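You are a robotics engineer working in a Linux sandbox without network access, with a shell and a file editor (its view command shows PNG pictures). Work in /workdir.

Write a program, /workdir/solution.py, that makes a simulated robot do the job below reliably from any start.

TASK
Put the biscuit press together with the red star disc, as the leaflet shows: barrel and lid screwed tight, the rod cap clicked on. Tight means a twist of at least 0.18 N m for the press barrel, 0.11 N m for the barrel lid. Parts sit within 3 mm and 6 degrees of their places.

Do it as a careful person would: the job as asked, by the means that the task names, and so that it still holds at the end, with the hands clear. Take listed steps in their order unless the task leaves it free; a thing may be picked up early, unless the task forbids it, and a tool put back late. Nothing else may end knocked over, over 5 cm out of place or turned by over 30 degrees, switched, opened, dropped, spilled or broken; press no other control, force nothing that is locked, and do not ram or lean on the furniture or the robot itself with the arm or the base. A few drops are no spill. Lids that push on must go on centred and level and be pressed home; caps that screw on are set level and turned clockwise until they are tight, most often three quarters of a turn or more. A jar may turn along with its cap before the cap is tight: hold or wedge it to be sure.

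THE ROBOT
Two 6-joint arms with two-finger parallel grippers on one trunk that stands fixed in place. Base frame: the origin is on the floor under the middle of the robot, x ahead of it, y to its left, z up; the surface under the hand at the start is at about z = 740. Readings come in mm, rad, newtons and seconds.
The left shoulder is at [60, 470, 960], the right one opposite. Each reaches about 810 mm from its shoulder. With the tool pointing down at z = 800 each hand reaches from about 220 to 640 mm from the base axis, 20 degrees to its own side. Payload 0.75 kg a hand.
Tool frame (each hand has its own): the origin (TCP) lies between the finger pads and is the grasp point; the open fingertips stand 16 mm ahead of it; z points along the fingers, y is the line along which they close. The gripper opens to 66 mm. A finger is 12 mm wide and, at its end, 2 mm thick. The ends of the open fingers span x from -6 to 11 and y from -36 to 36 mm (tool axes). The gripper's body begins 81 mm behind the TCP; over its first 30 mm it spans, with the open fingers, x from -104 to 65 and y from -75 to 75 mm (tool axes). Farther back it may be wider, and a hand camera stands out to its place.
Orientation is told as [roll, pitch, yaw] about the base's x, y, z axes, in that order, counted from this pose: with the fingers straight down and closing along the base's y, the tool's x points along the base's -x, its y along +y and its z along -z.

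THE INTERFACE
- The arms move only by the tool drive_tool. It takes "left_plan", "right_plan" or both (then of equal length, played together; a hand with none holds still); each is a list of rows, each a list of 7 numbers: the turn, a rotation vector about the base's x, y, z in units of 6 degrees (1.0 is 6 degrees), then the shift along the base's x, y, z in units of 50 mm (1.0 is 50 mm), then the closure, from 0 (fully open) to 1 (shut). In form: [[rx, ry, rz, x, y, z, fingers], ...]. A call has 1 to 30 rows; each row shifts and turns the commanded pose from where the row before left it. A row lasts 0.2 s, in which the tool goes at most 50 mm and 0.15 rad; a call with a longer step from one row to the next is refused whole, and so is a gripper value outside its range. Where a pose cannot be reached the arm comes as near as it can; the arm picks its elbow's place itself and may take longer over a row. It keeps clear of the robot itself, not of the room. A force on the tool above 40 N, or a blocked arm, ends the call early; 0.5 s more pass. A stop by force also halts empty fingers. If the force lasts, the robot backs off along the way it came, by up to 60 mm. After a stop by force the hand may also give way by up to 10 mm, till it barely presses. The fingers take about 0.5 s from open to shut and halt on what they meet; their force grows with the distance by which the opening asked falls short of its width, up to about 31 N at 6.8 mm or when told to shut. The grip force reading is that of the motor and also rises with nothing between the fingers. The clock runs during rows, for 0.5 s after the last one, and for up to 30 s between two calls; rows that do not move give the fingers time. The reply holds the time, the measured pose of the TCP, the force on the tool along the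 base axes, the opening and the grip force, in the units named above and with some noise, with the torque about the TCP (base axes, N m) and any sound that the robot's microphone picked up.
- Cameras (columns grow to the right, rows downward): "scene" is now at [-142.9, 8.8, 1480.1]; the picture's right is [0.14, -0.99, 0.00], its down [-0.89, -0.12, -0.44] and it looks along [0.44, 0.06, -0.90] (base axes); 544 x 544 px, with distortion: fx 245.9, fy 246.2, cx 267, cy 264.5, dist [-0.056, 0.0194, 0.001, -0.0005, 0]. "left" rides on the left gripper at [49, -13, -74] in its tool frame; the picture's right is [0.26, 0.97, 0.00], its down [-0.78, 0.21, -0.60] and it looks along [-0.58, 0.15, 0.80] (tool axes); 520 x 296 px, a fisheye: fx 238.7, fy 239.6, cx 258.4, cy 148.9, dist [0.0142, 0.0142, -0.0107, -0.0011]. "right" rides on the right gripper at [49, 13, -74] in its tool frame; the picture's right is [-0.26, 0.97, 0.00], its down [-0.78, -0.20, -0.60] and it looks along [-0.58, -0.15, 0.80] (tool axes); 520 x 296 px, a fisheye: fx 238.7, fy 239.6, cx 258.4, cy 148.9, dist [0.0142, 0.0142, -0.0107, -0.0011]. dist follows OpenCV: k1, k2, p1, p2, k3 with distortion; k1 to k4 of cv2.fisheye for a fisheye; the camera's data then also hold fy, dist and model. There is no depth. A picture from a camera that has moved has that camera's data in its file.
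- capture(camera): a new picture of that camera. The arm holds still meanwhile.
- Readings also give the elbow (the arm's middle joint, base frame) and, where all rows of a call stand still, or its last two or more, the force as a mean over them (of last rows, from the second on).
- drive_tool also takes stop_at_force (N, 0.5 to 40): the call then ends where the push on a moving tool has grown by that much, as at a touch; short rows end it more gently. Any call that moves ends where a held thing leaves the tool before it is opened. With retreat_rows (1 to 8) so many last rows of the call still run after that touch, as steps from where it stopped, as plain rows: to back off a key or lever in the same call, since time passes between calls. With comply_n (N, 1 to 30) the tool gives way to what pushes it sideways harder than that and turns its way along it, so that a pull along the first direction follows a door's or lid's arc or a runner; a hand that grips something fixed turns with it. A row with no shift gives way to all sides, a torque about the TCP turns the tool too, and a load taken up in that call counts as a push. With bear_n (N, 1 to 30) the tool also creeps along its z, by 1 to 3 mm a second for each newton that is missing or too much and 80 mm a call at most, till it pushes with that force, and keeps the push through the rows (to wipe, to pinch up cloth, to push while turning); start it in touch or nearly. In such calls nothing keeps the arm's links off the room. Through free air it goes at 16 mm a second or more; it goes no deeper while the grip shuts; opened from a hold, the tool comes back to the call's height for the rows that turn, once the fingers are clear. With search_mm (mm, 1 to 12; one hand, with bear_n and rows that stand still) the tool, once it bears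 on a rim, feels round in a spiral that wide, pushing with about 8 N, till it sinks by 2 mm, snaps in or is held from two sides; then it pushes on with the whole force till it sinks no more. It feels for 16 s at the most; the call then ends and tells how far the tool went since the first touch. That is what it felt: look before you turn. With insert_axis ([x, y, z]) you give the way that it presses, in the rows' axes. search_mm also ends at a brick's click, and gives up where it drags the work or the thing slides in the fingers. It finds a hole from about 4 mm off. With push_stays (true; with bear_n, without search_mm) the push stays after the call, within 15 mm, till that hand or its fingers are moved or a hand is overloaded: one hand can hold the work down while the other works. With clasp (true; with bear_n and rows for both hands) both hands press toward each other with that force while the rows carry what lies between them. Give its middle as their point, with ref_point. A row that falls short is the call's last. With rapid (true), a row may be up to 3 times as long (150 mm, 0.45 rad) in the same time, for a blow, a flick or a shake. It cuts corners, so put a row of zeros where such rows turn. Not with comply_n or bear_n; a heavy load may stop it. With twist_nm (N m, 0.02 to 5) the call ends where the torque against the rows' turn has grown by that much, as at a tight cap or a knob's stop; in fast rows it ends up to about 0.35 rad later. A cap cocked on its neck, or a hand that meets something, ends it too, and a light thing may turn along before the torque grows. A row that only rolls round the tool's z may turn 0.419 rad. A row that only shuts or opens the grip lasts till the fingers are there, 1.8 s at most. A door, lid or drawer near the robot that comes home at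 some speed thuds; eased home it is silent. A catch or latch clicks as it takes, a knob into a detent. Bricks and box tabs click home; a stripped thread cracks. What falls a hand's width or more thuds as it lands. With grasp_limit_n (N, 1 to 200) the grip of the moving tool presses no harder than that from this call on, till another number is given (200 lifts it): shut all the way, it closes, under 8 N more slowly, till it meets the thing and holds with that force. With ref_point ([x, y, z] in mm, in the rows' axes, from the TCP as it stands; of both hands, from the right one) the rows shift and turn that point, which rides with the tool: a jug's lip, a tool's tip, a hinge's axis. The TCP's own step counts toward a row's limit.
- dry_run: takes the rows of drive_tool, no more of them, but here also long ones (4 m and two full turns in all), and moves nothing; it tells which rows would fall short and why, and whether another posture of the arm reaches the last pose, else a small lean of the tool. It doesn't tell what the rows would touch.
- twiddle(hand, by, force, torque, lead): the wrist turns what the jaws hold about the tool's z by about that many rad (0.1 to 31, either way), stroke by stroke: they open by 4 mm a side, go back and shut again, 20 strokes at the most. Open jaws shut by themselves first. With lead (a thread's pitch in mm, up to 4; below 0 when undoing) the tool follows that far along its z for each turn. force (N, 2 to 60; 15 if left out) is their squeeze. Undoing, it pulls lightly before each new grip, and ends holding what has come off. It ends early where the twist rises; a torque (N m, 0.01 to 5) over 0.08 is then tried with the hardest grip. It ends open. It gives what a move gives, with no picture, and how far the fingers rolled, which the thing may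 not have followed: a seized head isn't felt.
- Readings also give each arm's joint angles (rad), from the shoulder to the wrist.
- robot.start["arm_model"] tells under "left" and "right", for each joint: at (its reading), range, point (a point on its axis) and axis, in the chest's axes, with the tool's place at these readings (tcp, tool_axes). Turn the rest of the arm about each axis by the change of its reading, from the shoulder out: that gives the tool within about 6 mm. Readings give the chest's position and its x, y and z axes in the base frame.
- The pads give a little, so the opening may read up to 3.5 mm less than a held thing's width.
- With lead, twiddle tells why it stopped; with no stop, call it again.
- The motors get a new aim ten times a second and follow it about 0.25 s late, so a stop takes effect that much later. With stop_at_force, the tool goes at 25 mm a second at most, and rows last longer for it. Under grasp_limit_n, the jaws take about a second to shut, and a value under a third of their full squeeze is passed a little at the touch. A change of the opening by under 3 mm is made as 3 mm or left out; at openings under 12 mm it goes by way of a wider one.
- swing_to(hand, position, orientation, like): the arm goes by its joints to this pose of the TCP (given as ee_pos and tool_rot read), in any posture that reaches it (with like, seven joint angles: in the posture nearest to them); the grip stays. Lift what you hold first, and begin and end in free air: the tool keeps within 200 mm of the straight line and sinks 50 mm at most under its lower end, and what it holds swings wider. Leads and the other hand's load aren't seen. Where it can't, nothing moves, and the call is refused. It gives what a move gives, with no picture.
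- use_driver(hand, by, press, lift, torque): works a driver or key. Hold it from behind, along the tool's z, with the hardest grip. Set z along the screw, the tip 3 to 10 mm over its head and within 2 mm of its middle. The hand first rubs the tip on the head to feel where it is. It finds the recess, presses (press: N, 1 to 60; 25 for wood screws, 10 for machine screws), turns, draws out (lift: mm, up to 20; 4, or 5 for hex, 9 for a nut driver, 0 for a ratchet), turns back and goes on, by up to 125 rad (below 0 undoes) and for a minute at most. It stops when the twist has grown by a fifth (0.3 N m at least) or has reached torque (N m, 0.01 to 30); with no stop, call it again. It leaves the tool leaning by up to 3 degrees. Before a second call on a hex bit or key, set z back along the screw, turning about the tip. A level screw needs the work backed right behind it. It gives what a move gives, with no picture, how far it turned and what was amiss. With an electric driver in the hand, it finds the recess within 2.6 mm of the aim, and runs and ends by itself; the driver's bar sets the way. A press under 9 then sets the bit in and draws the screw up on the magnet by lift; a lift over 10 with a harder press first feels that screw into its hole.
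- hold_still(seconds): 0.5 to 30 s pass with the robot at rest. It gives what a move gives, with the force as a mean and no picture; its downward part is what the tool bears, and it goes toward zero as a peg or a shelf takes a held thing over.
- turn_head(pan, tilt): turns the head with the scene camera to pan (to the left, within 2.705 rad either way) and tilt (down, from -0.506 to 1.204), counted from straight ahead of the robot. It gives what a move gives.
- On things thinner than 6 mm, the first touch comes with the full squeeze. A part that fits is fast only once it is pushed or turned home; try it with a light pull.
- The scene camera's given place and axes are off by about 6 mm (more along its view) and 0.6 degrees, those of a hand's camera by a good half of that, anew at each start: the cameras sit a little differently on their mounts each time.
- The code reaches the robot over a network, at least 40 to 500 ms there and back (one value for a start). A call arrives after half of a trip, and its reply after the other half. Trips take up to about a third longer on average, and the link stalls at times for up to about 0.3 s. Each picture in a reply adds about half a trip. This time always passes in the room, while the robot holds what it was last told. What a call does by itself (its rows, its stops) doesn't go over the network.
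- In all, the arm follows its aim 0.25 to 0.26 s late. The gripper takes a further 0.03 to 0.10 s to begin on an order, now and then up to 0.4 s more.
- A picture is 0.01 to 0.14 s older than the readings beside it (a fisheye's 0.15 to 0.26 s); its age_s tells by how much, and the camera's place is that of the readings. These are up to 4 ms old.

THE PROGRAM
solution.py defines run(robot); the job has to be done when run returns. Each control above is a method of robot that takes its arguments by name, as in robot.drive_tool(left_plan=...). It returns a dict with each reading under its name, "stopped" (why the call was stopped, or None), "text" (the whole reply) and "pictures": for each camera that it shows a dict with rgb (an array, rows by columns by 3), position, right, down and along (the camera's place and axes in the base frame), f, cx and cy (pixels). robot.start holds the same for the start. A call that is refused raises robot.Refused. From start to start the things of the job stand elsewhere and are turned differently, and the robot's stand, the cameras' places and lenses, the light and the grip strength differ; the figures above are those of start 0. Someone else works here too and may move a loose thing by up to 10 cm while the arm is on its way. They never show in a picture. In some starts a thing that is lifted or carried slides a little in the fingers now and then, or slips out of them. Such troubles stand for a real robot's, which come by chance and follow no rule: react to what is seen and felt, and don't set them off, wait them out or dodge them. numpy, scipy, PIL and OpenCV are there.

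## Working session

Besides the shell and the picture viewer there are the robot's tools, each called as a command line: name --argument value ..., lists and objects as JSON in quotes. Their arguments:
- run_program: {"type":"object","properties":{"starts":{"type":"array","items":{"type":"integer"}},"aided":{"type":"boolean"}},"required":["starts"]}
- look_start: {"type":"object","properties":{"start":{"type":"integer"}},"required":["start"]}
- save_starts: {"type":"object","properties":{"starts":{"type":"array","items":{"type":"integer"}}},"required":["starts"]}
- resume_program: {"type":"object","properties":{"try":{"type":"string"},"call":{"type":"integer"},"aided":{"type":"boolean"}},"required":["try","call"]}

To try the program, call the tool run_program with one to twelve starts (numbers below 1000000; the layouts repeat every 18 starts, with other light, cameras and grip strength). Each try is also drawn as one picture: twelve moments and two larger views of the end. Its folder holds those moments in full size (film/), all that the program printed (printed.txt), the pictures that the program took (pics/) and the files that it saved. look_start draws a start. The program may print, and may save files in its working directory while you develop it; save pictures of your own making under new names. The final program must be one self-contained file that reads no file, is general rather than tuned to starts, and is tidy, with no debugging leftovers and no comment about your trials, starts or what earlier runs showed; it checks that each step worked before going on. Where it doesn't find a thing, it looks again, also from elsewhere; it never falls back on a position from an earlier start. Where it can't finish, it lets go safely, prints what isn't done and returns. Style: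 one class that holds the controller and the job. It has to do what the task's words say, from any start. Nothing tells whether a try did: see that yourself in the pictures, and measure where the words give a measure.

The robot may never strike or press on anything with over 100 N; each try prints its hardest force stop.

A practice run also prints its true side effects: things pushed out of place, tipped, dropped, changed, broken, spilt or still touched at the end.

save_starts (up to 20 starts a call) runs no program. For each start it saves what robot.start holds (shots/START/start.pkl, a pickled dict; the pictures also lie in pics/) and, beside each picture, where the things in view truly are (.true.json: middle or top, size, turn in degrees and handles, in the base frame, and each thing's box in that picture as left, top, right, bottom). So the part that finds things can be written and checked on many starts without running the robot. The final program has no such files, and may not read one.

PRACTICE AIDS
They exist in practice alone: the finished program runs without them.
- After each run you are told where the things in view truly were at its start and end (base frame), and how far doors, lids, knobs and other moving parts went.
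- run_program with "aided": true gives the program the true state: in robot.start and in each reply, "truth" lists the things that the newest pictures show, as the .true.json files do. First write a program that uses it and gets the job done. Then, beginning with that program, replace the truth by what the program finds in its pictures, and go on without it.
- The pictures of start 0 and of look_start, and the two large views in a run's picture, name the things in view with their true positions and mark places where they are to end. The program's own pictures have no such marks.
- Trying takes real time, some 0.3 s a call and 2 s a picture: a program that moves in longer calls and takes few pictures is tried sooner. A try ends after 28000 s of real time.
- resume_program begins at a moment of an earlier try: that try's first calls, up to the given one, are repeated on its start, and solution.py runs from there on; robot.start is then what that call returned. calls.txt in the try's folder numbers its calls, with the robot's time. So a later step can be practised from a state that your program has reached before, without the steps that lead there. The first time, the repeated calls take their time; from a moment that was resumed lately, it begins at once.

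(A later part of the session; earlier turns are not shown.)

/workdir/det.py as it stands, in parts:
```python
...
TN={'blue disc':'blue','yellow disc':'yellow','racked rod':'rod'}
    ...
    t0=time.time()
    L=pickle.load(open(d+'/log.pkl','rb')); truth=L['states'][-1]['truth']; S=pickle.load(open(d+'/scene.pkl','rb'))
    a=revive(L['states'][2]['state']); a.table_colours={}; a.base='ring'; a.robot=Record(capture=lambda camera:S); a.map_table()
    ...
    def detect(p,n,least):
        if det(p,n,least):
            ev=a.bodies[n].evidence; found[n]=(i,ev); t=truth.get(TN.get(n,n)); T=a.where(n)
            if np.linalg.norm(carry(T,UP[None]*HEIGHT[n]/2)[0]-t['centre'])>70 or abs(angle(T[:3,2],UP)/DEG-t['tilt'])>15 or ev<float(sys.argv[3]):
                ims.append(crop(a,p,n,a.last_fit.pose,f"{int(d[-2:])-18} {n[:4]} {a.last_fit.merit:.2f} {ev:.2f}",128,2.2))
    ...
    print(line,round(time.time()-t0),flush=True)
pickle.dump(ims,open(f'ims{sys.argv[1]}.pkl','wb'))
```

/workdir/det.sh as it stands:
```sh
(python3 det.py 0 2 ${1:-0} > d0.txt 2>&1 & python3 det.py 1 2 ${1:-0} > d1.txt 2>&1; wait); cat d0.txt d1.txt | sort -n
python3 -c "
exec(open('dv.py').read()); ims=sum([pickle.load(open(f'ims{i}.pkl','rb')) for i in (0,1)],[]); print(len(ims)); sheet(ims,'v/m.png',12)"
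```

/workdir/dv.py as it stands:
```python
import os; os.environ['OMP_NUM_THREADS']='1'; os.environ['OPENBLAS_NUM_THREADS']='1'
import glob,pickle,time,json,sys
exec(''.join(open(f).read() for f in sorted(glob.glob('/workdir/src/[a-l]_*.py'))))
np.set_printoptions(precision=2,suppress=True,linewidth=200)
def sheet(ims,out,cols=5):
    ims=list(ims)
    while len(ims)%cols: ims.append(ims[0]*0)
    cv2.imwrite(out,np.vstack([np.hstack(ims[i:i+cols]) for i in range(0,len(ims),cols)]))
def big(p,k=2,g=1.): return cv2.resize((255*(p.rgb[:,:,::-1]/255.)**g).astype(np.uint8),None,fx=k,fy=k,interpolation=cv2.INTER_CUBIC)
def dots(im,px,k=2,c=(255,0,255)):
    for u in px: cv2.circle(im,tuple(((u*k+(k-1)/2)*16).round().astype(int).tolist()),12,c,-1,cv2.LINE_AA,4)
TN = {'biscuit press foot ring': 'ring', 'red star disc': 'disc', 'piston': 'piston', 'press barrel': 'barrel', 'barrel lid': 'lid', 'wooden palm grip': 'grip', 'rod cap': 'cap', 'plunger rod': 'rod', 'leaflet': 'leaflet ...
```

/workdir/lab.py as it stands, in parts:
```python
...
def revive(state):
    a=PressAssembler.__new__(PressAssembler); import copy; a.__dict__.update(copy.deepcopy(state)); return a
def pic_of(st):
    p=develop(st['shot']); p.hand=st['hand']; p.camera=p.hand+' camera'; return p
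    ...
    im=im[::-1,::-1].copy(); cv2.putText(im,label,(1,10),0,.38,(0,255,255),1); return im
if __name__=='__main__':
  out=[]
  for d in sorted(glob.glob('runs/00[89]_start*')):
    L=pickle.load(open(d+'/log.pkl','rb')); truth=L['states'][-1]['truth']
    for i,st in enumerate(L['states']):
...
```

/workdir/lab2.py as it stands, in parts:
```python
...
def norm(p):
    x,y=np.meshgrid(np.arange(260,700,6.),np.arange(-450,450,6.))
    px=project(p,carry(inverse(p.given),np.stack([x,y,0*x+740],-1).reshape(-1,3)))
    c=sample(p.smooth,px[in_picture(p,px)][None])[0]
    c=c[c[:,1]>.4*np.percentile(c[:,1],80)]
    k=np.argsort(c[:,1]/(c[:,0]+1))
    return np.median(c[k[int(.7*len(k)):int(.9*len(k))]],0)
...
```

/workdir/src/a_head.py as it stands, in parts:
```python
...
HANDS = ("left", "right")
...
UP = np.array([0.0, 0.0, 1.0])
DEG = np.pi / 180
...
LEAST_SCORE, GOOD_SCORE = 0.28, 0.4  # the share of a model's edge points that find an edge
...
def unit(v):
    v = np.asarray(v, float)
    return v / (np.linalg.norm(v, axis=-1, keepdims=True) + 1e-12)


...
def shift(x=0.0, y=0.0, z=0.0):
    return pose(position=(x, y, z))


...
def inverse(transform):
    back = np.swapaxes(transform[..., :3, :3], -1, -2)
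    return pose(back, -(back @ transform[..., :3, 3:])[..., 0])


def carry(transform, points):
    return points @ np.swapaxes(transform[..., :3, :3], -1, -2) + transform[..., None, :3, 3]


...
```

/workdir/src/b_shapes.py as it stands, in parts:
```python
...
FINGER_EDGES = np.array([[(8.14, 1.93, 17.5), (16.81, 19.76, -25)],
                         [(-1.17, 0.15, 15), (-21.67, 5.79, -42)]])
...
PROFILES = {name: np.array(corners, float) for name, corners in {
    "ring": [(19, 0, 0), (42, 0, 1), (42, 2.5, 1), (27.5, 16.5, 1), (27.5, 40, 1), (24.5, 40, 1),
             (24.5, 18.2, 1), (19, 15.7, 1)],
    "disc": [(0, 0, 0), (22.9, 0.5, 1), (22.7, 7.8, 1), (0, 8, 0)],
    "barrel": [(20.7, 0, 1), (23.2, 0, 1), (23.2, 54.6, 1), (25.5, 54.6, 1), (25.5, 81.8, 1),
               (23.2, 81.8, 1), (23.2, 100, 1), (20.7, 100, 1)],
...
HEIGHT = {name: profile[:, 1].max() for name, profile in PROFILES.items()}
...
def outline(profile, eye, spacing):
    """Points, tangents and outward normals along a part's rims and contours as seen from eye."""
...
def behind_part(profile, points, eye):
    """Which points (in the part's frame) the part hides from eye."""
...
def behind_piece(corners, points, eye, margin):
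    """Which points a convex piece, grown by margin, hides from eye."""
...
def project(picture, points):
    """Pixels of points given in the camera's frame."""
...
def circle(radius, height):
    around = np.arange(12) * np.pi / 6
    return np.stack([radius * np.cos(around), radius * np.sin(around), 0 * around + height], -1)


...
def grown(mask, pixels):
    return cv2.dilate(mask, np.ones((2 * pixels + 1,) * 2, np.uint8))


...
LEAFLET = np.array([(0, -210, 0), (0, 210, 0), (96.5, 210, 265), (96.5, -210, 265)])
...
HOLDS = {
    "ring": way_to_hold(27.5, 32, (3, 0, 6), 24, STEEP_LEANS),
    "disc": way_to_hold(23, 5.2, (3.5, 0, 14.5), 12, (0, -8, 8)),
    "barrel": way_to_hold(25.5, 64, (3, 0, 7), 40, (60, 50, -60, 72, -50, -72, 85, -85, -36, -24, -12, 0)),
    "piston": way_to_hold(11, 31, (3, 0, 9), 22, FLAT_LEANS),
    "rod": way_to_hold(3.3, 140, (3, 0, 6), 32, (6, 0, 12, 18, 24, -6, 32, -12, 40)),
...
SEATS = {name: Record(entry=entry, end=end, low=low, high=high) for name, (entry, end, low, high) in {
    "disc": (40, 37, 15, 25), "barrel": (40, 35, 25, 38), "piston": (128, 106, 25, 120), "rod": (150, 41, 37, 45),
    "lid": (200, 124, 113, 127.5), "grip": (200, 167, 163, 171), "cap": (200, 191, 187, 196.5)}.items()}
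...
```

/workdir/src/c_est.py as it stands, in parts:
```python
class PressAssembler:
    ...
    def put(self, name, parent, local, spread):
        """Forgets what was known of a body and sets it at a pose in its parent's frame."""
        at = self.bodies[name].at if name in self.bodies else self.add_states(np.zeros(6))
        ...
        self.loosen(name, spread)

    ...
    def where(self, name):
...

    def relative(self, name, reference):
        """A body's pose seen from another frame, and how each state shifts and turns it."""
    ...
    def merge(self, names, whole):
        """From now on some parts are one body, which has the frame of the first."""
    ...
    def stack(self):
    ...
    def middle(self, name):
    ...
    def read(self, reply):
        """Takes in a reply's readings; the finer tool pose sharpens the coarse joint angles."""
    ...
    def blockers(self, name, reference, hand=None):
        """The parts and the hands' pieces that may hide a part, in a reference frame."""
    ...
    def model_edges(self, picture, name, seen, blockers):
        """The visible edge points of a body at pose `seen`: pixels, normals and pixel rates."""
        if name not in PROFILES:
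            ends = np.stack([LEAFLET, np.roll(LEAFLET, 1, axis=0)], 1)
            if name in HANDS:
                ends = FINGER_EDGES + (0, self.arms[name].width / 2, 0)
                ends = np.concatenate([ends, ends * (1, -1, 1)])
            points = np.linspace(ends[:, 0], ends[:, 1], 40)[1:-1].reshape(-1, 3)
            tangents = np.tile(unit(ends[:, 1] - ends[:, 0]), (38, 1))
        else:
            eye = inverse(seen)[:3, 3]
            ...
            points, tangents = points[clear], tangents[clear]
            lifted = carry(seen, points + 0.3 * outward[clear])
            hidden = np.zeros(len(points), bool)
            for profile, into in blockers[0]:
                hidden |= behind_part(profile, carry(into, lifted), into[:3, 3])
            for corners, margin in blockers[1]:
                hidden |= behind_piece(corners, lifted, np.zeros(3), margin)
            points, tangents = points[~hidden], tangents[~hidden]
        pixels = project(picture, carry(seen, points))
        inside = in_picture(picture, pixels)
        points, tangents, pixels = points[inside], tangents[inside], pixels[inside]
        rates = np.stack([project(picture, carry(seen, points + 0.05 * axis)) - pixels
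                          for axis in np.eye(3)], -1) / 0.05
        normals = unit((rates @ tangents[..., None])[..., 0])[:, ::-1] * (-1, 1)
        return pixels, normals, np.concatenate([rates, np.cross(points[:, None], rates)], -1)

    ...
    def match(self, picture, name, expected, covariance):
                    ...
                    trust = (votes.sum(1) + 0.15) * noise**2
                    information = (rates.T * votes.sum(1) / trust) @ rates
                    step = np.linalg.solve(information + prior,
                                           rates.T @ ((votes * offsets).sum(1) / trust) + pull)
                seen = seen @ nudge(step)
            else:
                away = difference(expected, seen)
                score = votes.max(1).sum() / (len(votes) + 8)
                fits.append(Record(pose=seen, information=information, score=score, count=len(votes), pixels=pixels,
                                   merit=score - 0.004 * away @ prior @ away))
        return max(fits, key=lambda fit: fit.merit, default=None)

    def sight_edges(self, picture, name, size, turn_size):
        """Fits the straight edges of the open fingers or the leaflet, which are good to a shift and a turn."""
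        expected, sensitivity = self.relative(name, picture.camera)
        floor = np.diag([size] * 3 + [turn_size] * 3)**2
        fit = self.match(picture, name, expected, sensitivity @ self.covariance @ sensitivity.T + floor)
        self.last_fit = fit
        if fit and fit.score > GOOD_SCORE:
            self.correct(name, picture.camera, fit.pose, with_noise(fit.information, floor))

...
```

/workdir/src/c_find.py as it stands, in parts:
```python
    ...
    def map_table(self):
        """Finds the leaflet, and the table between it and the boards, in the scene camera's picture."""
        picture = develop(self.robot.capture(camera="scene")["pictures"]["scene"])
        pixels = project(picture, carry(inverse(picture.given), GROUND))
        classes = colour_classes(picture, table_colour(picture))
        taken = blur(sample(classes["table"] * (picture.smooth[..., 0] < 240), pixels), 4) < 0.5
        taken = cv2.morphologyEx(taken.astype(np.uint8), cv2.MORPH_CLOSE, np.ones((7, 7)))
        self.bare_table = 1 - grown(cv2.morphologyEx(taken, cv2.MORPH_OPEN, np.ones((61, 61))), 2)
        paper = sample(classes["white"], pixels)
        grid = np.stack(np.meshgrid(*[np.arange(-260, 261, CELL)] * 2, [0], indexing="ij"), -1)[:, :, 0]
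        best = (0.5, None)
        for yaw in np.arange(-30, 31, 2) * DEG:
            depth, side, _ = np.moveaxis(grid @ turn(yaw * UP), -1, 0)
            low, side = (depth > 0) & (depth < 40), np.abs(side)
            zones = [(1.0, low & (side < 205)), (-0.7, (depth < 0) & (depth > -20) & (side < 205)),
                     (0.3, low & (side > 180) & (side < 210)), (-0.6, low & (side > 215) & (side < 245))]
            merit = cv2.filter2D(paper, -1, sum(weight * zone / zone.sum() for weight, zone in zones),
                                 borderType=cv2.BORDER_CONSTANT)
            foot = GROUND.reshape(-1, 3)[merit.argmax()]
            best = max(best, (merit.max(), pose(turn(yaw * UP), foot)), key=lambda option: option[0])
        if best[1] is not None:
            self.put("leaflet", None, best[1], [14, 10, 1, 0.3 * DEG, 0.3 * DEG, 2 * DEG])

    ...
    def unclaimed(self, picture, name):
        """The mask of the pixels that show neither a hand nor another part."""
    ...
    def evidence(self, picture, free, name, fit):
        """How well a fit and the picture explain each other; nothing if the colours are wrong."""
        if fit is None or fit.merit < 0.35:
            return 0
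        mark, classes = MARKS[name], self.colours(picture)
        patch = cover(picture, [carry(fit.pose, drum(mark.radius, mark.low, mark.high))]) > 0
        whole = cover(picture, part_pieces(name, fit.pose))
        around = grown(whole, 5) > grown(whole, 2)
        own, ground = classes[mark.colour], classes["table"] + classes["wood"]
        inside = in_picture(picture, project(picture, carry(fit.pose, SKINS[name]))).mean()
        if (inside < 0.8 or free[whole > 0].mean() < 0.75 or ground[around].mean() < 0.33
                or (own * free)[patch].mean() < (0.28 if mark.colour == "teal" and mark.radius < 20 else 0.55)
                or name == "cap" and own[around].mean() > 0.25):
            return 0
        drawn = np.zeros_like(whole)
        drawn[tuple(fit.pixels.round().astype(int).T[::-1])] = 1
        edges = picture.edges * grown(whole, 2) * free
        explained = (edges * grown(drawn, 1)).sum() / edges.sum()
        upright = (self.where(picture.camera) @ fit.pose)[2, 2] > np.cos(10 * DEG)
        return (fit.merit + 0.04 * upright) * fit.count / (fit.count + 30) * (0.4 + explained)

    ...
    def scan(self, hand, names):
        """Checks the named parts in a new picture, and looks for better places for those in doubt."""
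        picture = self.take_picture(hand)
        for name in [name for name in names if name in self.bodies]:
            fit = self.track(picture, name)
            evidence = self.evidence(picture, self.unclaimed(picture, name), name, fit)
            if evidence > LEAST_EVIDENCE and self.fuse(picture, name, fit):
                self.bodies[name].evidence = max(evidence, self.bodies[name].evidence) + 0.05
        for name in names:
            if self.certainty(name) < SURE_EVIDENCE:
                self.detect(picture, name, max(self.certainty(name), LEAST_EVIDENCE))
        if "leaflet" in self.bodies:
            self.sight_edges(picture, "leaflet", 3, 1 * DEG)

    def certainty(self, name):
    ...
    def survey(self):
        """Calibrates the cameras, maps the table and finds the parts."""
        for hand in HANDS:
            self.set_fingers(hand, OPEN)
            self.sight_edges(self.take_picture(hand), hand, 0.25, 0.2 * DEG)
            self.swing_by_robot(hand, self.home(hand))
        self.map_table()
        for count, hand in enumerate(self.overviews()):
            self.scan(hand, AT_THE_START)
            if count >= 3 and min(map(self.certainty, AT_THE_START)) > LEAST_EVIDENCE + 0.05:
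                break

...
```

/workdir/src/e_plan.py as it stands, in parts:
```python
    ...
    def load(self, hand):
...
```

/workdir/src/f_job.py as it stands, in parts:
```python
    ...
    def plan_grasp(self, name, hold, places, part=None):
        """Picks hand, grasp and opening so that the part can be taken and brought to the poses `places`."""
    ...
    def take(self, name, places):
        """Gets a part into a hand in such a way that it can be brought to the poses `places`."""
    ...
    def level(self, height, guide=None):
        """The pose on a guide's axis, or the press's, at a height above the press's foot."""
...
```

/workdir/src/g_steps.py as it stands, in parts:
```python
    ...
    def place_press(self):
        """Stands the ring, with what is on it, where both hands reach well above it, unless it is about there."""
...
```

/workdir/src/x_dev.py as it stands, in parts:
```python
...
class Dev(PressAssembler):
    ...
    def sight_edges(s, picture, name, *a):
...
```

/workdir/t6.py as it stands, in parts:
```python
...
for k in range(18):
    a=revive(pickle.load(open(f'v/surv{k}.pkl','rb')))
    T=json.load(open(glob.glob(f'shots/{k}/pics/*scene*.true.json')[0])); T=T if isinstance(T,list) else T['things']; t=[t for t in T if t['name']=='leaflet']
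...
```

```bash
cd /workdir && bash det.sh | sed 's/ | /|/g' | cut -c1-270
```

```text
0 leaflet [3. 2.] 1.4 0.40/91 0.54/65 0.48/152 0.39/91|disc2 0.54 3,0|blue2 0.60 3,1|yell2 0.58 3,1|barr3 0.54 3,-1|lid3 0.74 26,4|ring MISSING|pist2 0.72 3,-3|rack5 0.70 19,1|grip2 0.51 11,3|cap2 0.62 10,4 11
1 leaflet [  6. -10.] 0.0 0.38/79 0.25/66 0.32/144 0.24/119|disc2 0.48 9,2|blue2 0.54 10,0|yell2 0.40 8,2|barr2 0.56 9,2|lid MISSING|ring3 0.61 7,0|pist2 0.60 7,0|rack5 0.67 2,0|grip5 0.55 3,7|cap5 0.60 3,1 12
2|disc2 0.45 19,1|blue2 0.51 16,0|yell5 0.39 16,1|barr2 0.46 17,2|lid5 0.82 26,3|ring3 0.45 20,0|pist2 0.60 19,-6|rack5 0.68 29,0|grip5 0.59 23,3|cap5 0.47 20,-5 17
3 leaflet [-1.  6.] 0.5 0.38/89 0.28/79 0.43/152 0.40/119|disc2 0.56 8,1|blue2 0.54 7,1|yell2 0.63 6,1|barr3 0.49 11,-1|lid5 0.79 7,1|ring5 0.58 5,0|pist2 0.77 5,1|rack5 0.70 9,0|grip3 0.41 221,45!!|cap5 0.63 6,3 22
4 leaflet [-44. -29.] -6.0 0.43/62 0.38/80 0.10/89 0.09/142|disc2 0.46 16,2|blue2 0.50 15,0|yell5 0.41 18,1|barr2 0.46 25,4|lid3 0.62 26,1|ring3 0.54 21,0|pist2 0.53 19,0|rack5 0.61 32,0|grip5 0.47 25,-3|cap5 0.50 28,2 13
5 leaflet [ 7. -7.] -1.1 0.29/70 0.50/77 0.28/125 0.30/133|disc2 0.46 9,2|blue2 0.52 2,0|yell2 0.35 2,2|barr2 0.49 1,3|lid5 0.85 6,2|ring3 0.53 4,0|pist2 0.65 3,2|rack5 0.67 5,0|grip5 0.61 6,2|cap5 0.66 5,3 12
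6 leaflet [10. -8.] -2.4 0.37/68 0.48/87 0.32/99 0.38/131|disc2 0.53 9,0|blue2 0.54 11,1|yell2 0.38 11,2|barr2 0.44 11,2|lid3 0.79 9,1|ring2 0.62 7,0|pist2 0.74 12,3|rack5 0.77 8,0|grip5 0.75 11,5|cap5 0.50 9,5 22
7 leaflet [ 3. -3.] -0.9 0.37/74 0.38/69 0.46/128 0.39/96|disc2 0.58 7,0|blue2 0.57 8,1|yell2 0.64 5,1|barr2 0.53 7,0|lid3 0.73 10,-1|ring5 0.54 13,0|pist2 0.66 4,2|rack5 0.83 15,0|grip5 0.54 13,-1|cap5 0.59 15,2 13
8 leaflet [1. 8.] 0.6 0.36/82 0.36/66 0.41/143 0.41/101|disc2 0.52 7,0|blue2 0.55 9,1|yell2 0.54 5,1|barr3 0.38 8,-3|lid3 0.72 6,1|ring2 0.45 5,0|pist2 0.62 5,19!!|rack5 0.78 1,0|grip5 0.67 1,6|cap2 0.41 5,5 16
9 leaflet [-2.  2.] 0.8 0.41/88 0.31/67 0.41/136 0.34/94|disc2 0.55 7,0|blue2 0.49 8,1|yell2 0.54 7,1|barr2 0.55 6,1|lid5 0.84 10,1|ring2 0.69 8,0|pist2 0.68 5,-2|rack5 0.77 12,0|grip5 0.66 11,3|cap5 0.60 13,2 11
10 leaflet [ 8. -1.] -1.1 0.36/84 0.42/69 0.27/152 0.20/113|disc2 0.46 7,1|blue2 0.51 8,0|yell2 0.38 6,3|barr2 0.42 4,1|lid5 0.79 4,2|ring MISSING|pist2 0.53 6,-3|rack5 0.74 2,0|grip5 0.43 8,-1|cap5 0.60 3,1 19
11 leaflet [-46. -32.] -6.8 0.53/69 0.34/84 0.08/86 0.16/139|disc2 0.61 3,1|blue2 0.55 4,1|yell2 0.58 4,1|barr2 0.51 7,-1|lid3 0.45 19,2|ring5 0.52 25,0|pist2 0.59 6,23!!|rack5 0.75 15,1|grip5 0.68 14,9|cap MISSING 17
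12 leaflet [-6.  7.] 2.0 0.41/82 0.31/77 0.52/130 0.43/109|disc2 0.54 10,0|blue2 0.61 12,1|yell2 0.59 8,0|barr2 0.54 11,0|lid3 0.79 9,1|ring2 0.74 4,0|pist3 0.73 15,1|rack5 0.76 6,0|grip5 0.59 7,5|cap2 0.45 4,4 17
13 leaflet [ 17. -13.] -1.6 0.15/76 0.43/78 0.34/138 0.32/113|disc2 0.51 6,1|blue2 0.53 4,1|yell2 0.53 7,1|barr2 0.33 6,2|lid5 0.88 9,0|ring3 0.56 7,0|pist2 0.68 7,-5|rack5 0.71 10,0|grip5 0.59 10,2|cap5 0.30 11,1 22
14 leaflet [-3.  4.] -1.0 0.35/79 0.24/66 0.36/137 0.35/97|disc2 0.51 4,1|blue2 0.58 3,1|yell2 0.58 4,1|barr2 0.40 2,-2|lid5 0.78 6,1|ring5 0.59 4,0|pist2 0.72 1,1|rack5 0.68 4,0|grip2 0.45 6,6|cap5 0.54 7,1 18
15 leaflet [10.  2.] -0.5 0.19/73 0.42/80 0.38/121 0.26/123|disc2 0.50 6,1|blue2 0.49 7,0|yell2 0.49 4,1|barr2 0.51 9,-0|lid3 0.73 14,-0|ring3 0.70 4,0|pist2 0.64 12,-2|rack5 0.80 7,0|grip5 0.65 5,9|cap5 0.60 7,4 14
16 leaflet [ 18. -10.] -2.1 0.44/88 0.30/71 0.39/149 0.35/99|disc2 0.55 13,0|blue2 0.60 13,1|yell2 0.68 13,1|barr2 0.35 15,-4|lid3 0.76 12,1|ring5 0.60 12,0|pist2 0.76 15,1|rack5 0.79 13,0|grip2 0.50 10,1|cap5 0.64 13,5 13
17 leaflet [6. 0.] 1.0 0.38/74 0.39/76 0.48/117 0.29/108|disc2 0.50 6,1|blue2 0.54 6,1|yell2 0.61 6,1|barr2 0.50 6,5|lid5 0.81 7,2|ring2 0.55 6,0|pist2 0.61 7,-0|rack5 0.74 6,0|grip6 0.63 6,3|cap5 0.66 7,4 15
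7
```

```bash
cd /workdir && cat > t9.py <<'E'
exec(open('lab.py').read().split("if __name__")[0])
ims=[]
for k in sys.argv[1:]:
    d=glob.glob(f'runs/00[89]_start{int(k)+18}')[0]
    L=pickle.load(open(d+'/log.pkl','rb')); S=pickle.load(open(d+'/scene.pkl','rb'))
    a=revive(L['states'][2]['state']); a.table_colours={}; a.base='ring'; a.robot=Record(capture=lambda camera:S); a.map_table()
    for i in (2,5,3,6):
        st=L['states'][i]; p=pic_of(st)
        for h in HANDS: a.arms[h].q=st['state']['arms'][h].q
        e=a.relative('leaflet',p.camera)[0]; px=a.model_edges(p,'leaflet',e,a.blockers('leaflet',p.camera,p.hand))[0]
        a.sight_edges(p,'leaflet',3,DEG); im=big(p,1); 
        dots(im,px,1,(0,255,255)); dots(im,a.last_fit.pixels,1); im=im[::-1,::-1].copy(); cv2.putText(im,f'{k} {a.last_fit.score:.2f}',(5,15),0,.5,(0,255,255),1); ims.append(im[:200,60:460])
sheet(ims,'v/m.png',4)
E
python3 t9.py 0 4 11 13 1
```

```text
(no output)
```

View /workdir/v/m.png

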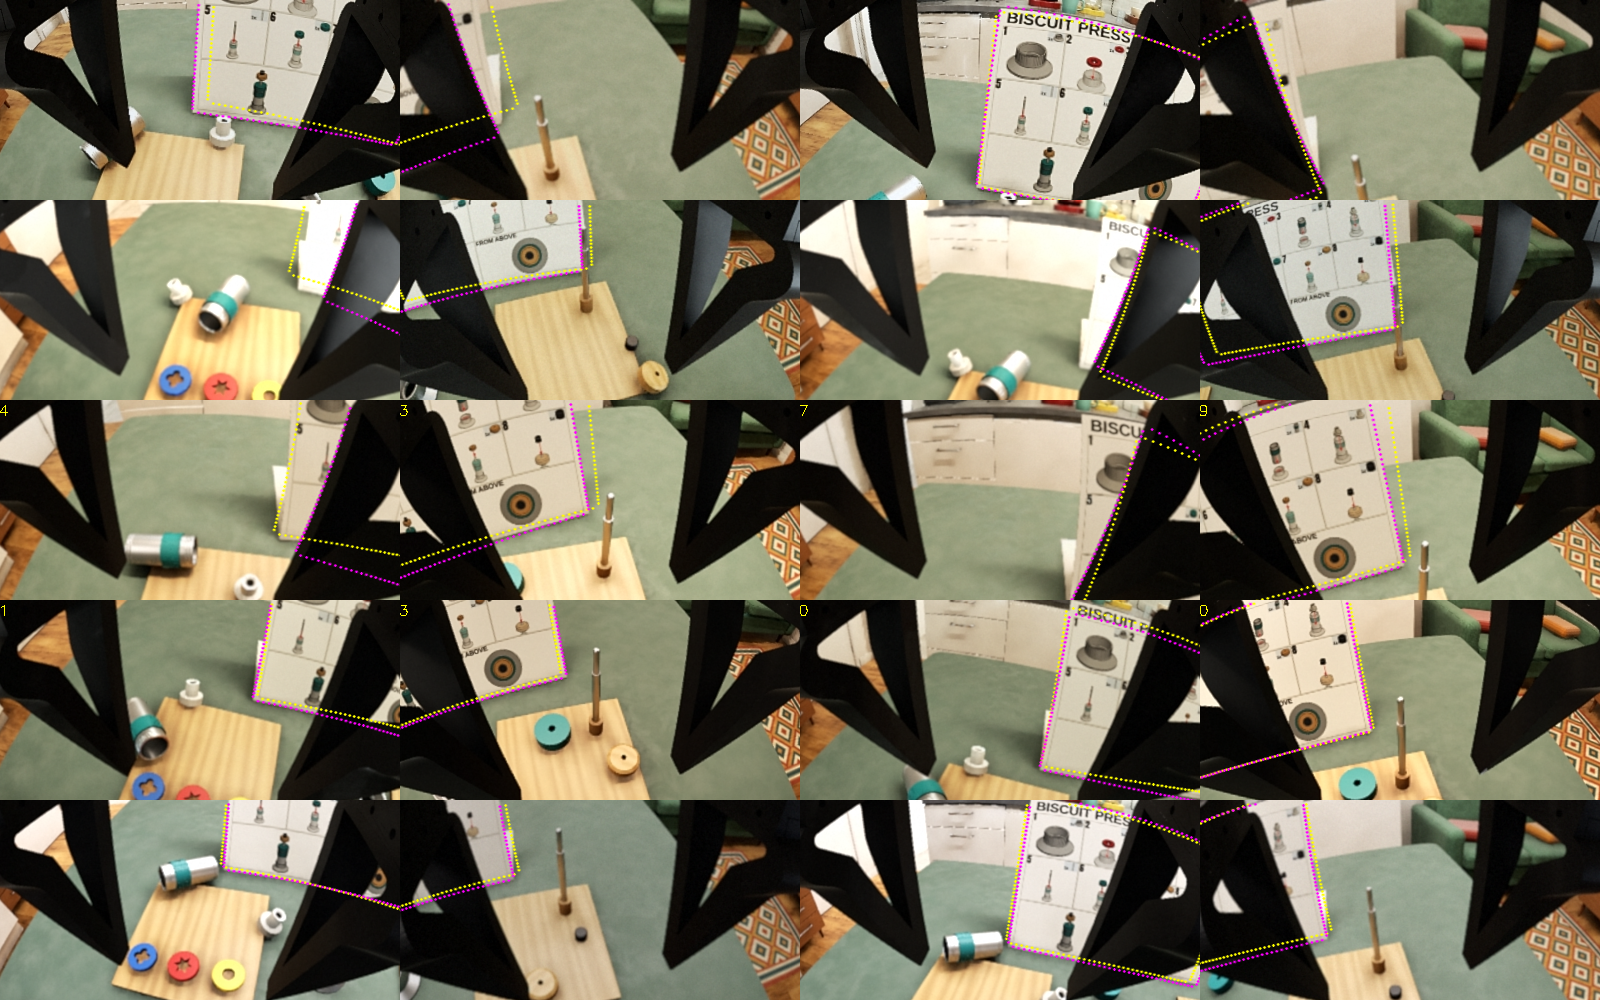

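```bash
cd /workdir && python3 - <<'E'
def sub(f,a,b,n=1):
    s=open(f).read(); assert s.count(a)>=1,(f,a); 
    if n==1: assert s.count(a)==1,(f,a,s.count(a))
    open(f,'w').write(s.replace(a,b))
C='src/c_est.py'
s=open(C).read(); i=s.index('        if name not in PROFILES:'); j=s.index('        pixels = project(picture, carry(seen, points))')
s=s[:i]+'''        if name in PROFILES:
            eye = inverse(seen)[:3, 3]
            distance = np.linalg.norm(eye - UP * HEIGHT[name] / 2)
            points, tangents, outward = outline(PROFILES[name], eye, 2 * distance / picture.f)
            clear = ~behind_part(PROFILES[name], points + 0.2 * outward, eye)
            if name == "disc":  # the red filter leaves only its silhouette
                clear &= ~behind_part(PROFILES[name], points + 0.2 * outward, 2 * points - eye)
            points, tangents, outward = points[clear], tangents[clear], outward[clear]
        else:
            ends = np.stack([LEAFLET, np.roll(LEAFLET, 1, axis=0)], 1)
            if name in HANDS:
                ends = FINGER_EDGES + (0, self.arms[name].width / 2, 0)
                ends = np.concatenate([ends, ends * (1, -1, 1)])
            points = np.linspace(ends[:, 0], ends[:, 1], 62)[1:-1].reshape(-1, 3)
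            tangents, outward = np.tile(unit(ends[:, 1] - ends[:, 0]), (60, 1)), 0
        if name not in HANDS:
            lifted = carry(seen, points + 0.3 * outward)
            hidden = np.zeros(len(points), bool)
            for profile, into in blockers[0]:
                hidden |= behind_part(profile, carry(into, lifted), into[:3, 3])
            for corners, margin in blockers[1]:
                hidden |= behind_piece(corners, lifted, np.zeros(3), margin)
            points, tangents = points[~hidden], tangents[~hidden]
'''+s[j:]
open(C,'w').write(s)
sub(C,"if fit and fit.score > GOOD_SCORE:","if fit and fit.score > 0.5 and fit.count > 50:")
sub('src/c_find.py','''            self.sight_edges(picture, "leaflet", 3, 1 * DEG)
''','''            free = 1 - grown(1 - self.unclaimed(picture, "leaflet"), 4)
            picture.maps = [maps * free for maps in picture.maps]
            self.sight_edges(picture, "leaflet", 3, 1 * DEG)
''')
E
bash det.sh | sed 's/ | /|/g' | cut -c1-250; mkdir -p /tmp/o && cp -r old/src_018 /tmp/o/src && cd /tmp/o && cp /workdir/{lab.py,det.sh} . && sed 's#/workdir/src#/tmp/o/src#' /workdir/dv.py > dv.py && ln -sfn /workdir/runs runs && mkdir -p v && sed "s/AT_THE_START/MARKS/g; /leaflet/d; /if t: line/d" /workdir/det.py > det.py && bash det.sh | sed 's/ | /|/g' | grep -E '^(0|1|2|4|10|11)\|' | cut -c1-250
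```

```text
0 leaflet [-3. -8.] 1.3 0.80/62 0.42/42 0.70/155 0.57/75|disc2 0.54 6,0|blue2 0.60 6,1|yell2 0.58 7,1|barr3 0.54 8,-1|lid3 0.74 13,0|ring MISSING|pist2 0.72 11,-5|rack5 0.70 11,0|grip2 0.51 16,3|cap2 0.62 13,2 11
1 leaflet [10.  7.] 2.2 0.81/52 0.49/40 0.63/97 0.40/66|disc2 0.48 7,1|blue2 0.54 6,0|yell2 0.40 5,2|barr2 0.56 5,3|lid MISSING|ring3 0.60 3,0|pist2 0.60 4,-0|rack5 0.67 3,0|grip5 0.55 4,7|cap5 0.60 4,1 12
2|disc2 0.45 22,1|blue2 0.51 19,0|yell5 0.39 18,1|barr2 0.46 21,2|lid5 0.82 30,3|ring3 0.45 25,0|pist2 0.60 21,-7|rack5 0.68 35,0|grip5 0.59 26,3|cap5 0.46 22,-6 16
3 leaflet [-1.  9.] 1.0 0.78/62 0.53/48 0.73/101 0.56/117|disc2 0.56 9,1|blue2 0.54 9,1|yell2 0.63 7,1|barr3 0.49 14,-1|lid3 0.76 10,1|ring5 0.57 7,0|pist2 0.77 7,1|rack5 0.70 11,0|grip3 0.43 221,45!!|cap5 0.63 9,2 24
4 leaflet [29. -1.] -0.6 0.48/42 0.78/39 0.32/81 0.65/73|disc2 0.46 11,2|blue2 0.50 11,0|yell5 0.42 12,1|barr2 0.46 19,5|lid3 0.60 20,1|ring3 0.53 15,0|pist2 0.53 14,1|rack5 0.62 23,0|grip5 0.46 16,-2|cap5 0.50 20,2 13
5 leaflet [ 9. -8.] -2.1 0.60/42 0.82/55 0.50/82 0.69/77|disc2 0.46 10,2|blue2 0.52 3,0|yell2 0.35 3,2|barr2 0.49 4,3|lid5 0.85 8,2|ring3 0.53 6,0|pist2 0.65 6,3|rack5 0.67 5,0|grip5 0.61 7,2|cap5 0.66 6,3 13
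6 leaflet [ 15. -10.] -3.4 - 0.81/70 0.70/40 0.68/97|disc2 0.53 10,0|blue2 0.54 12,1|yell2 0.38 12,2|barr2 0.44 10,2|lid3 0.79 10,1|ring2 0.62 7,0|pist2 0.74 12,3|rack5 0.74 8,0|grip5 0.75 10,6|cap5 0.50 8,5 17
7 leaflet [ 1. -2.] -0.1 0.77/43 0.67/53 0.72/107 0.62/67|disc2 0.58 4,0|blue2 0.57 4,1|yell2 0.64 3,1|barr2 0.53 6,0|lid3 0.73 11,-1|ring5 0.54 10,0|pist2 0.66 1,1|rack5 0.83 6,0|grip5 0.55 7,-1|cap5 0.59 7,3 13
8 leaflet [-2.  1.] -0.4 0.76/58 0.54/48 0.66/125 0.58/102|disc2 0.52 6,0|blue2 0.55 7,1|yell2 0.54 4,1|barr3 0.39 5,-3|lid3 0.73 3,1|ring2 0.45 6,0|pist2 0.62 2,20!!|rack5 0.78 10,0|grip5 0.67 10,6|cap2 0.41 6,5 16
9 leaflet [-8.  2.] 1.0 0.81/61 0.49/46 0.71/84 0.35/73|disc2 0.55 8,0|blue2 0.49 9,0|yell2 0.54 9,1|barr2 0.55 8,1|lid5 0.84 11,0|ring2 0.69 9,0|pist2 0.68 9,-1|rack5 0.77 12,0|grip5 0.66 11,3|cap5 0.59 13,2 11
10 leaflet [ 4. -3.] -4.0 0.62/50 0.58/49 0.39/93 0.44/67|disc2 0.46 10,1|blue2 0.51 11,0|yell2 0.38 9,3|barr2 0.42 9,1|lid5 0.79 10,3|ring MISSING|pist2 0.53 10,-3|rack5 0.74 9,0|grip5 0.43 10,-3|cap5 0.60 9,1 19
11 leaflet [-7.  3.] -2.0 0.52/50 0.78/64 0.55/102 0.60/98|disc2 0.61 9,1|blue2 0.55 10,1|yell2 0.58 8,0|barr2 0.51 11,1|lid3 0.47 10,0|ring5 0.52 9,0|pist2 0.59 11,19!!|rack5 0.75 12,0|grip5 0.66 10,8|cap5 0.30 12,93!! 19
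12 leaflet [-1.  9.] 2.5 0.83/64 0.62/54 0.77/119 0.60/111|disc2 0.54 9,0|blue2 0.61 10,1|yell2 0.59 6,0|barr2 0.54 8,0|lid3 0.80 6,1|ring2 0.74 3,0|pist3 0.74 12,1|rack5 0.76 6,0|grip5 0.58 6,5|cap2 0.45 3,3 19
13 leaflet [ -0. -10.] -1.5 0.67/55 0.83/54 0.58/88 0.73/66|disc2 0.51 6,1|blue2 0.53 5,1|yell2 0.53 6,1|barr2 0.33 6,2|lid5 0.88 10,1|ring3 0.56 7,0|pist2 0.68 10,-4|rack5 0.72 13,0|grip5 0.59 11,4|cap5 0.31 12,-73!! 24
14 leaflet [2. 1.] 0.6 0.82/59 0.51/43 0.78/81 0.54/78|disc2 0.51 5,1|blue2 0.58 4,1|yell2 0.58 4,1|barr2 0.40 4,-1|lid5 0.78 6,2|ring5 0.60 5,0|pist2 0.72 3,1|rack5 0.66 5,0|grip2 0.45 7,5|cap5 0.54 7,1 17
15 leaflet [-1.  1.] 0.1 0.64/50 0.82/55 0.56/105 0.65/71|disc2 0.50 6,1|blue2 0.49 6,0|yell2 0.49 4,1|barr2 0.51 6,0|lid3 0.73 13,0|ring3 0.70 3,0|pist2 0.64 11,-2|rack5 0.80 2,0|grip5 0.67 2,8|cap5 0.60 2,4 14
16 leaflet [-0. -6.] 0.2 0.83/52 0.58/51 0.79/112 0.49/65|disc2 0.55 7,0|blue2 0.60 7,1|yell2 0.68 8,1|barr2 0.35 7,-3|lid3 0.76 9,1|ring5 0.60 5,0|pist2 0.76 7,1|rack5 0.79 5,0|grip2 0.50 6,2|cap5 0.64 6,6 13
17 leaflet [ 5. -3.] -0.1 0.79/51 0.64/55 0.73/110 0.62/67|disc2 0.50 6,1|blue2 0.54 7,1|yell2 0.61 6,1|barr2 0.50 6,5|lid5 0.81 3,2|ring2 0.55 4,0|pist2 0.61 7,-1|rack5 0.74 2,0|grip6 0.64 3,3|cap5 0.66 4,5 14
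10
0|disc2 0.48 5,2|blue2 0.58 6,1|yell2 0.56 4,1|barr3 0.54 9,-1|lid3 0.74 5,0|ring MISSING|pist2 0.71 7,-1|rack5 0.71 6,0|grip2 0.49 10,3|cap2 0.63 5,3 15
1|disc2 0.43 7,2|blue2 0.51 8,0|yell2 0.42 6,1|barr2 0.54 10,2|lid MISSING|ring3 0.62 5,0|pist2 0.60 6,0|rack5 0.67 3,0|grip5 0.56 2,7|cap5 0.60 2,0 11
2|disc2 0.35 10,3|blue2 0.52 9,1|yell5 0.37 8,1|barr2 0.47 10,2|lid5 0.82 21,3|ring3 0.44 14,0|pist2 0.59 12,-3|rack5 0.69 25,0|grip5 0.60 19,3|cap5 0.45 14,-5 21
4|disc2 0.43 8,1|blue2 0.48 7,0|yell5 0.40 6,1|barr2 0.45 14,3|lid3 0.62 15,1|ring3 0.53 7,0|pist2 0.51 17,1|rack5 0.62 16,0|grip5 0.46 12,-2|cap5 0.50 14,1 18
10|disc2 0.42 4,1|blue2 0.49 5,0|yell2 0.33 8,8|barr2 0.42 4,-3|lid5 0.79 6,3|ring MISSING|pist2 0.52 8,-1|rack5 0.73 5,0|grip5 0.44 8,-3|cap5 0.60 5,0 21
11|disc2 0.51 7,0|blue2 0.54 9,1|yell2 0.51 6,1|barr2 0.51 8,1|lid3 0.47 3,1|ring5 0.53 9,0|pist2 0.64 8,20!!|rack5 0.75 5,0|grip5 0.68 5,8|cap MISSING 21
```

```bash
cd /workdir && sed -i 's/self.sight_edges(picture, "leaflet", 3, 1 \* DEG)/self.sight_edges(picture, "leaflet", 5, 2 * DEG)/; s/\[14, 10, 1, 0.3 \* DEG, 0.3 \* DEG, 2 \* DEG\]/[18, 12, 3, 1 * DEG, 1 * DEG, 2 * DEG]/' src/c_find.py && python3 -c "
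exec(open('dv.py').read()); ims=sum([pickle.load(open(f'ims{i}.pkl','rb')) for i in (0,1)],[]); sheet([cv2.resize(i,None,fx=2,fy=2,interpolation=cv2.INTER_CUBIC) for i in ims],'v/m.png',5)"
```

```text
(no output)
```

View /workdir/v/m.png

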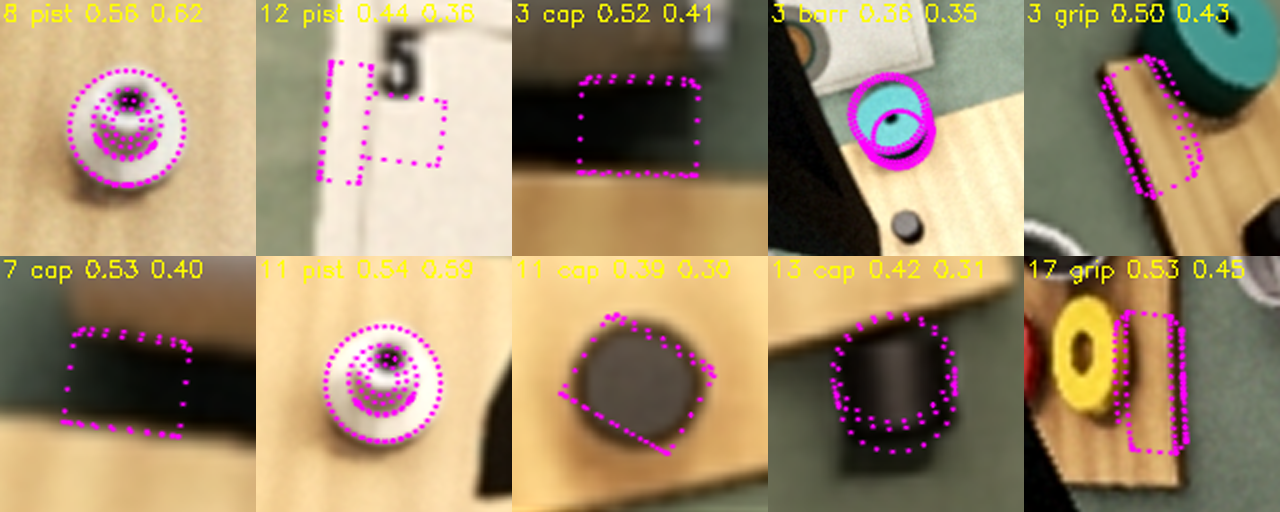

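```bash
cd /workdir && python3 - <<'E'
def sub(f,a,b,n=1):
    s=open(f).read(); assert s.count(a)>=1,(f,a); 
    if n==1: assert s.count(a)==1,(f,a,s.count(a))
    open(f,'w').write(s.replace(a,b))
C='src/c_est.py'
sub(C,'''                fits.append(Record(pose=seen, information=information, score=score, count=len(votes), pixels=pixels,
                                   merit=score - 0.004 * away @ prior @ away))
''','''                fits.append(Record(pose=seen, information=information, score=score, count=len(votes), pixels=pixels,
                                   normals=normals, support=votes.max(1), merit=score - 0.004 * away @ prior @ away))
''')
sub('src/c_find.py','''        drawn = np.zeros_like(whole)
''','''        facing = (fit.normals @ circle(1, 0)[:6, :2].T)**4
        weakest = (fit.support @ facing / facing.sum(0)).min()
        fit.weakest = weakest
        drawn = np.zeros_like(whole)
''')
sub('det.py',"ev=a.bodies[n].evidence;","ev=a.bodies[n].evidence; W.append((n,a.last_fit.weakest,a.last_fit.score,ev,np.linalg.norm(a.middle(n)-truth.get(TN.get(n,n))['centre'])>70));")
sub('det.py',"ims=[]\n","ims=[]; W=[]\n")
sub('det.py',"pickle.dump(ims,","pickle.dump(W,open(f'v/w{sys.argv[1]}.pkl','wb')); pickle.dump(ims,")
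E
bash det.sh > /dev/null; python3 - <<'E'
import pickle,numpy as np
W=pickle.load(open('/workdir/v/w0.pkl','rb'))+pickle.load(open('/workdir/v/w1.pkl','rb'))
for n in sorted({w[0] for w in W}):
    print(n,'true',sorted(round(w[1]/w[2],2) for w in W if w[0]==n and not w[4])[:7],'false',[(round(w[1]/w[2],2),round(w[3],2)) for w in W if w[0]==n and w[4]])
E
```

```text
barrel true [np.float64(0.76), np.float64(0.78), np.float64(0.81), np.float64(0.81), np.float64(0.81), np.float64(0.81), np.float64(0.83)] false []
blue disc true [np.float64(0.98), np.float64(0.99), np.float64(1.01), np.float64(1.02), np.float64(1.02), np.float64(1.03), np.float64(1.03)] false []
cap true [np.float64(1.03), np.float64(1.05), np.float64(1.06), np.float64(1.06), np.float64(1.08), np.float64(1.08), np.float64(1.09)] false [(np.float64(0.6), np.float64(0.41)), (np.float64(0.44), np.float64(0.4))]
disc true [np.float64(1.06), np.float64(1.09), np.float64(1.1), np.float64(1.1), np.float64(1.1), np.float64(1.1), np.float64(1.1)] false []
grip true [np.float64(0.74), np.float64(0.89), np.float64(0.95), np.float64(0.95), np.float64(0.96), np.float64(0.97), np.float64(0.97)] false [(np.float64(0.27), np.float64(0.52)), (np.float64(0.33), np.float64(0.45))]
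lid true [np.float64(0.95), np.float64(0.95), np.float64(0.96), np.float64(0.97), np.float64(0.98), np.float64(0.98), np.float64(0.98)] false []
piston true [np.float64(0.94), np.float64(0.97), np.float64(0.98), np.float64(0.98), np.float64(0.99), np.float64(1.0), np.float64(1.01)] false [(np.float64(0.54), np.float64(0.36))]
racked rod true [np.float64(0.84), np.float64(0.84), np.float64(0.9), np.float64(0.91), np.float64(0.91), np.float64(0.92), np.float64(0.92)] false []
ring true [np.float64(0.83), np.float64(0.86), np.float64(0.88), np.float64(0.9), np.float64(0.91), np.float64(0.92), np.float64(0.92)] false []
yellow disc true [np.float64(0.94), np.float64(0.96), np.float64(0.96), np.float64(1.0), np.float64(1.0), np.float64(1.01), np.float64(1.05)] false []
```

```bash
cd /workdir && python3 - <<'E'
def sub(f,a,b,n=1):
    s=open(f).read(); assert s.count(a)>=1,(f,a); 
    if n==1: assert s.count(a)==1,(f,a,s.count(a))
    open(f,'w').write(s.replace(a,b))
sub('src/c_find.py','''        facing = (fit.normals @ circle(1, 0)[:6, :2].T)**4
        weakest = (fit.support @ facing / facing.sum(0)).min()
        fit.weakest = weakest
''','''        facing = (fit.normals @ circle(1, 0)[:6, :2].T)**4
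        if (fit.support @ facing / facing.sum(0)).min() < 0.66 * fit.score and name != "rod":
            return 0  # it is borne out by edges of one direction only
''')
sub('det.py'," W.append((n,a.last_fit.weakest,a.last_fit.score,ev,np.linalg.norm(a.middle(n)-truth.get(TN.get(n,n))['centre'])>70));","")
E
bash det.sh | sed 's/ | /|/g' | grep -oE '^[0-9]+( leaflet \[[^]]*\])?|[a-z0-9]+ MISSING|[a-z0-9]+ [0-9.]+ [0-9]+,-?[0-9]+!!' | tr '\n' ' '
cat > plans.py <<'E'
exec(open('lab.py').read().split("if __name__")[0])
for k in range(int(sys.argv[1]),18,2):
    a=revive(pickle.load(open(f'v/surv{k}.pkl','rb'))); t0=time.time(); out=[]
    if 'ring' not in a.bodies: a.put('ring',None,shift(*{0:(360,102),10:(514,40)}[k],740),[1]*6)
    if 'lid' not in a.bodies: a.put('lid',None,shift(556,88,740),[1]*6)
    a.merge(['racked rod'],'socket'); a.put('rod','socket',np.eye(4),[1]*6)
    a.trace=lambda *x:None; a.locate=lambda n:None; a.check_hold=lambda *x:None
    def pick(n,hold,places):
        p=a.plan_grasp(n,hold,places); out.append(f"{n[:4]} {p.hand[0]} {p.cost:.1f} {p.lean/DEG:.0f}"+('n' if p.width==2*hold.radius+9 else '')+(f' h{hold.height}' if hold is not HOLDS[n] else ''))
        a.put(n,p.hand,inverse(p.tool)@a.where(n),[1]*6); a.arms[p.hand].hold=hold; a.arms[p.hand].width=2*hold.radius-1.5; return p.hand
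    def set_down(h,n,way):
        out.append(f"down {way[-1][:2,3].round()} {way[-1][:3,2].round(1) if way[-1][2,2]<.5 else ''}"); a.put(n,None,way[-1],[1]*6)
    a.pick,a.set_down=pick,set_down
    a.place_press()
    for n,s in SEATS.items():
        try: a.take(n,[a.level(s.entry+18),a.level(s.end)])
        except RuntimeError as e: out.append('FAIL '+str(e))
        a.put(n,'ring',shift(z=s.low+3),[1]*6)
    print(k,'|'.join(out),round(time.time()-t0),flush=True)
E
echo; (python3 plans.py 0 > d0.txt 2>&1 & python3 plans.py 1 > d1.txt 2>&1; wait); cat d0.txt d1.txt | sort -n
```

```text
0 leaflet [3. 2.] ring MISSING 1 leaflet [3. 7.] lid MISSING 2 3 leaflet [1. 9.] grip MISSING 4 leaflet [29. -2.] 5 leaflet [ 3. -7.] 6 leaflet [ 14. -12.] 7 leaflet [ 6. -5.] 8 leaflet [4. 9.] pist2 0.62 7,20!! 9 leaflet [-4.  6.] 10 leaflet [17.  2.] ring MISSING 11 leaflet [-4. -4.] pist2 0.59 9,21!! cap5 0.30 8,93!! 12 leaflet [-2.  9.] 13 leaflet [-1. -9.] 14 leaflet [-0.  0.] 15 leaflet [-3.  4.] 16 leaflet [ 3. -7.] 17 leaflet [ 4. -4.] 4 
         ~~~~~~^^^^^^^^^^^^^^^^^^^^^^^^^^^^^^^^^^^^^^^^
    try: a.take(n,[a.level(s.entry+18),a.level(s.end)])
  File "/workdir/plans.py", line 16, in <module>
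  File "<string>", line 1397, in plan_grasp
  File "<string>", line 1526, in take
  File "<string>", line 562, in frame
  File "<string>", line 568, in where
0 ring l 0.1 0|down [310.  28.] |disc l 0.3 0|barr l 1.2 60|pist l 2.3 24 h31|down [440. 462.] |pist l 0.2 -12|rod r 1.9 24|lid r 0.7 -12|grip r 0.9 -12|cap r 1.0 -12 22
KeyError: 'grip'
Traceback (most recent call last):
1 ring l 0.1 0|down [310.   6.] |disc l 0.4 0|barr l 0.5 60|pist l 0.1 -12|rod r 1.6 18|lid l 1.6 -24|grip r 0.4 -12|cap r 0.7 -12 15
2 ring r 1.5 -24|down [374.   0.] |disc l 0.9 -8|barr l 0.9 60|pist l 1.0 -24|rod r 2.0 24|lid r 1.3 -24|grip r 1.0 -12|cap r 1.3 -24 11
4 ring l 0.2 0|down [310.   0.] |disc l 0.3 0|barr l 1.0 60|pist l 0.2 -12|rod r 1.6 18|lid r 1.7 -24|grip r 0.3 -12|cap r 0.5 -12 15
6 ring r 0.1 0|down [310.   0.] |disc l 0.3 0|barr l 3.0 60|pist l 0.2 -12|rod r 1.5 18|lid l 1.5 -24|grip r 0.6 -12|cap r 0.5 -12 16
8 ring l 0.1 0|down [310.   0.] |disc l 0.3 0|barr l 0.5 60|pist l 0.4 -12|rod r 1.5 18|lid l 0.7 -12|grip r 0.6 -12|FAIL the cap can't be moved as it lies 18
10 ring l 1.6 -24|down [310.   0.] |disc l 0.3 0|barr l 1.7 -60|pist l 0.9 -24|rod r 1.5 18|lid r 0.7 -12|grip r 3.4 -24|cap r 0.7 -12 12
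12 ring l 0.1 0|down [310.  24.] |disc l 0.4 0|barr l 0.7 60|pist l 0.2 -12|rod r 1.9 24|lid r 0.6 -12|grip r 0.5 -12|cap r 0.8 -12 16
14 ring l 0.1 0|down [310.   0.] |disc l 0.4 0|barr l 0.6 60|pist l 0.2 -12|rod r 1.5 18|lid r 0.3 -12|grip r 3.2 36 h14|down [ 426. -370.] |grip r 0.5 -12|cap r 0.7 -12 22
16 ring l 0.1 0|down [310.   0.] |disc l 0.4 0|barr l 1.8 90 h42|down [463. 481.] [-0.5 -0.9  0. ]|barr l 0.5 60|pist l 0.2 -12|rod r 1.5 18|lid r 0.4 -12|grip r 0.5 -12|cap r 0.4 -12 72
```

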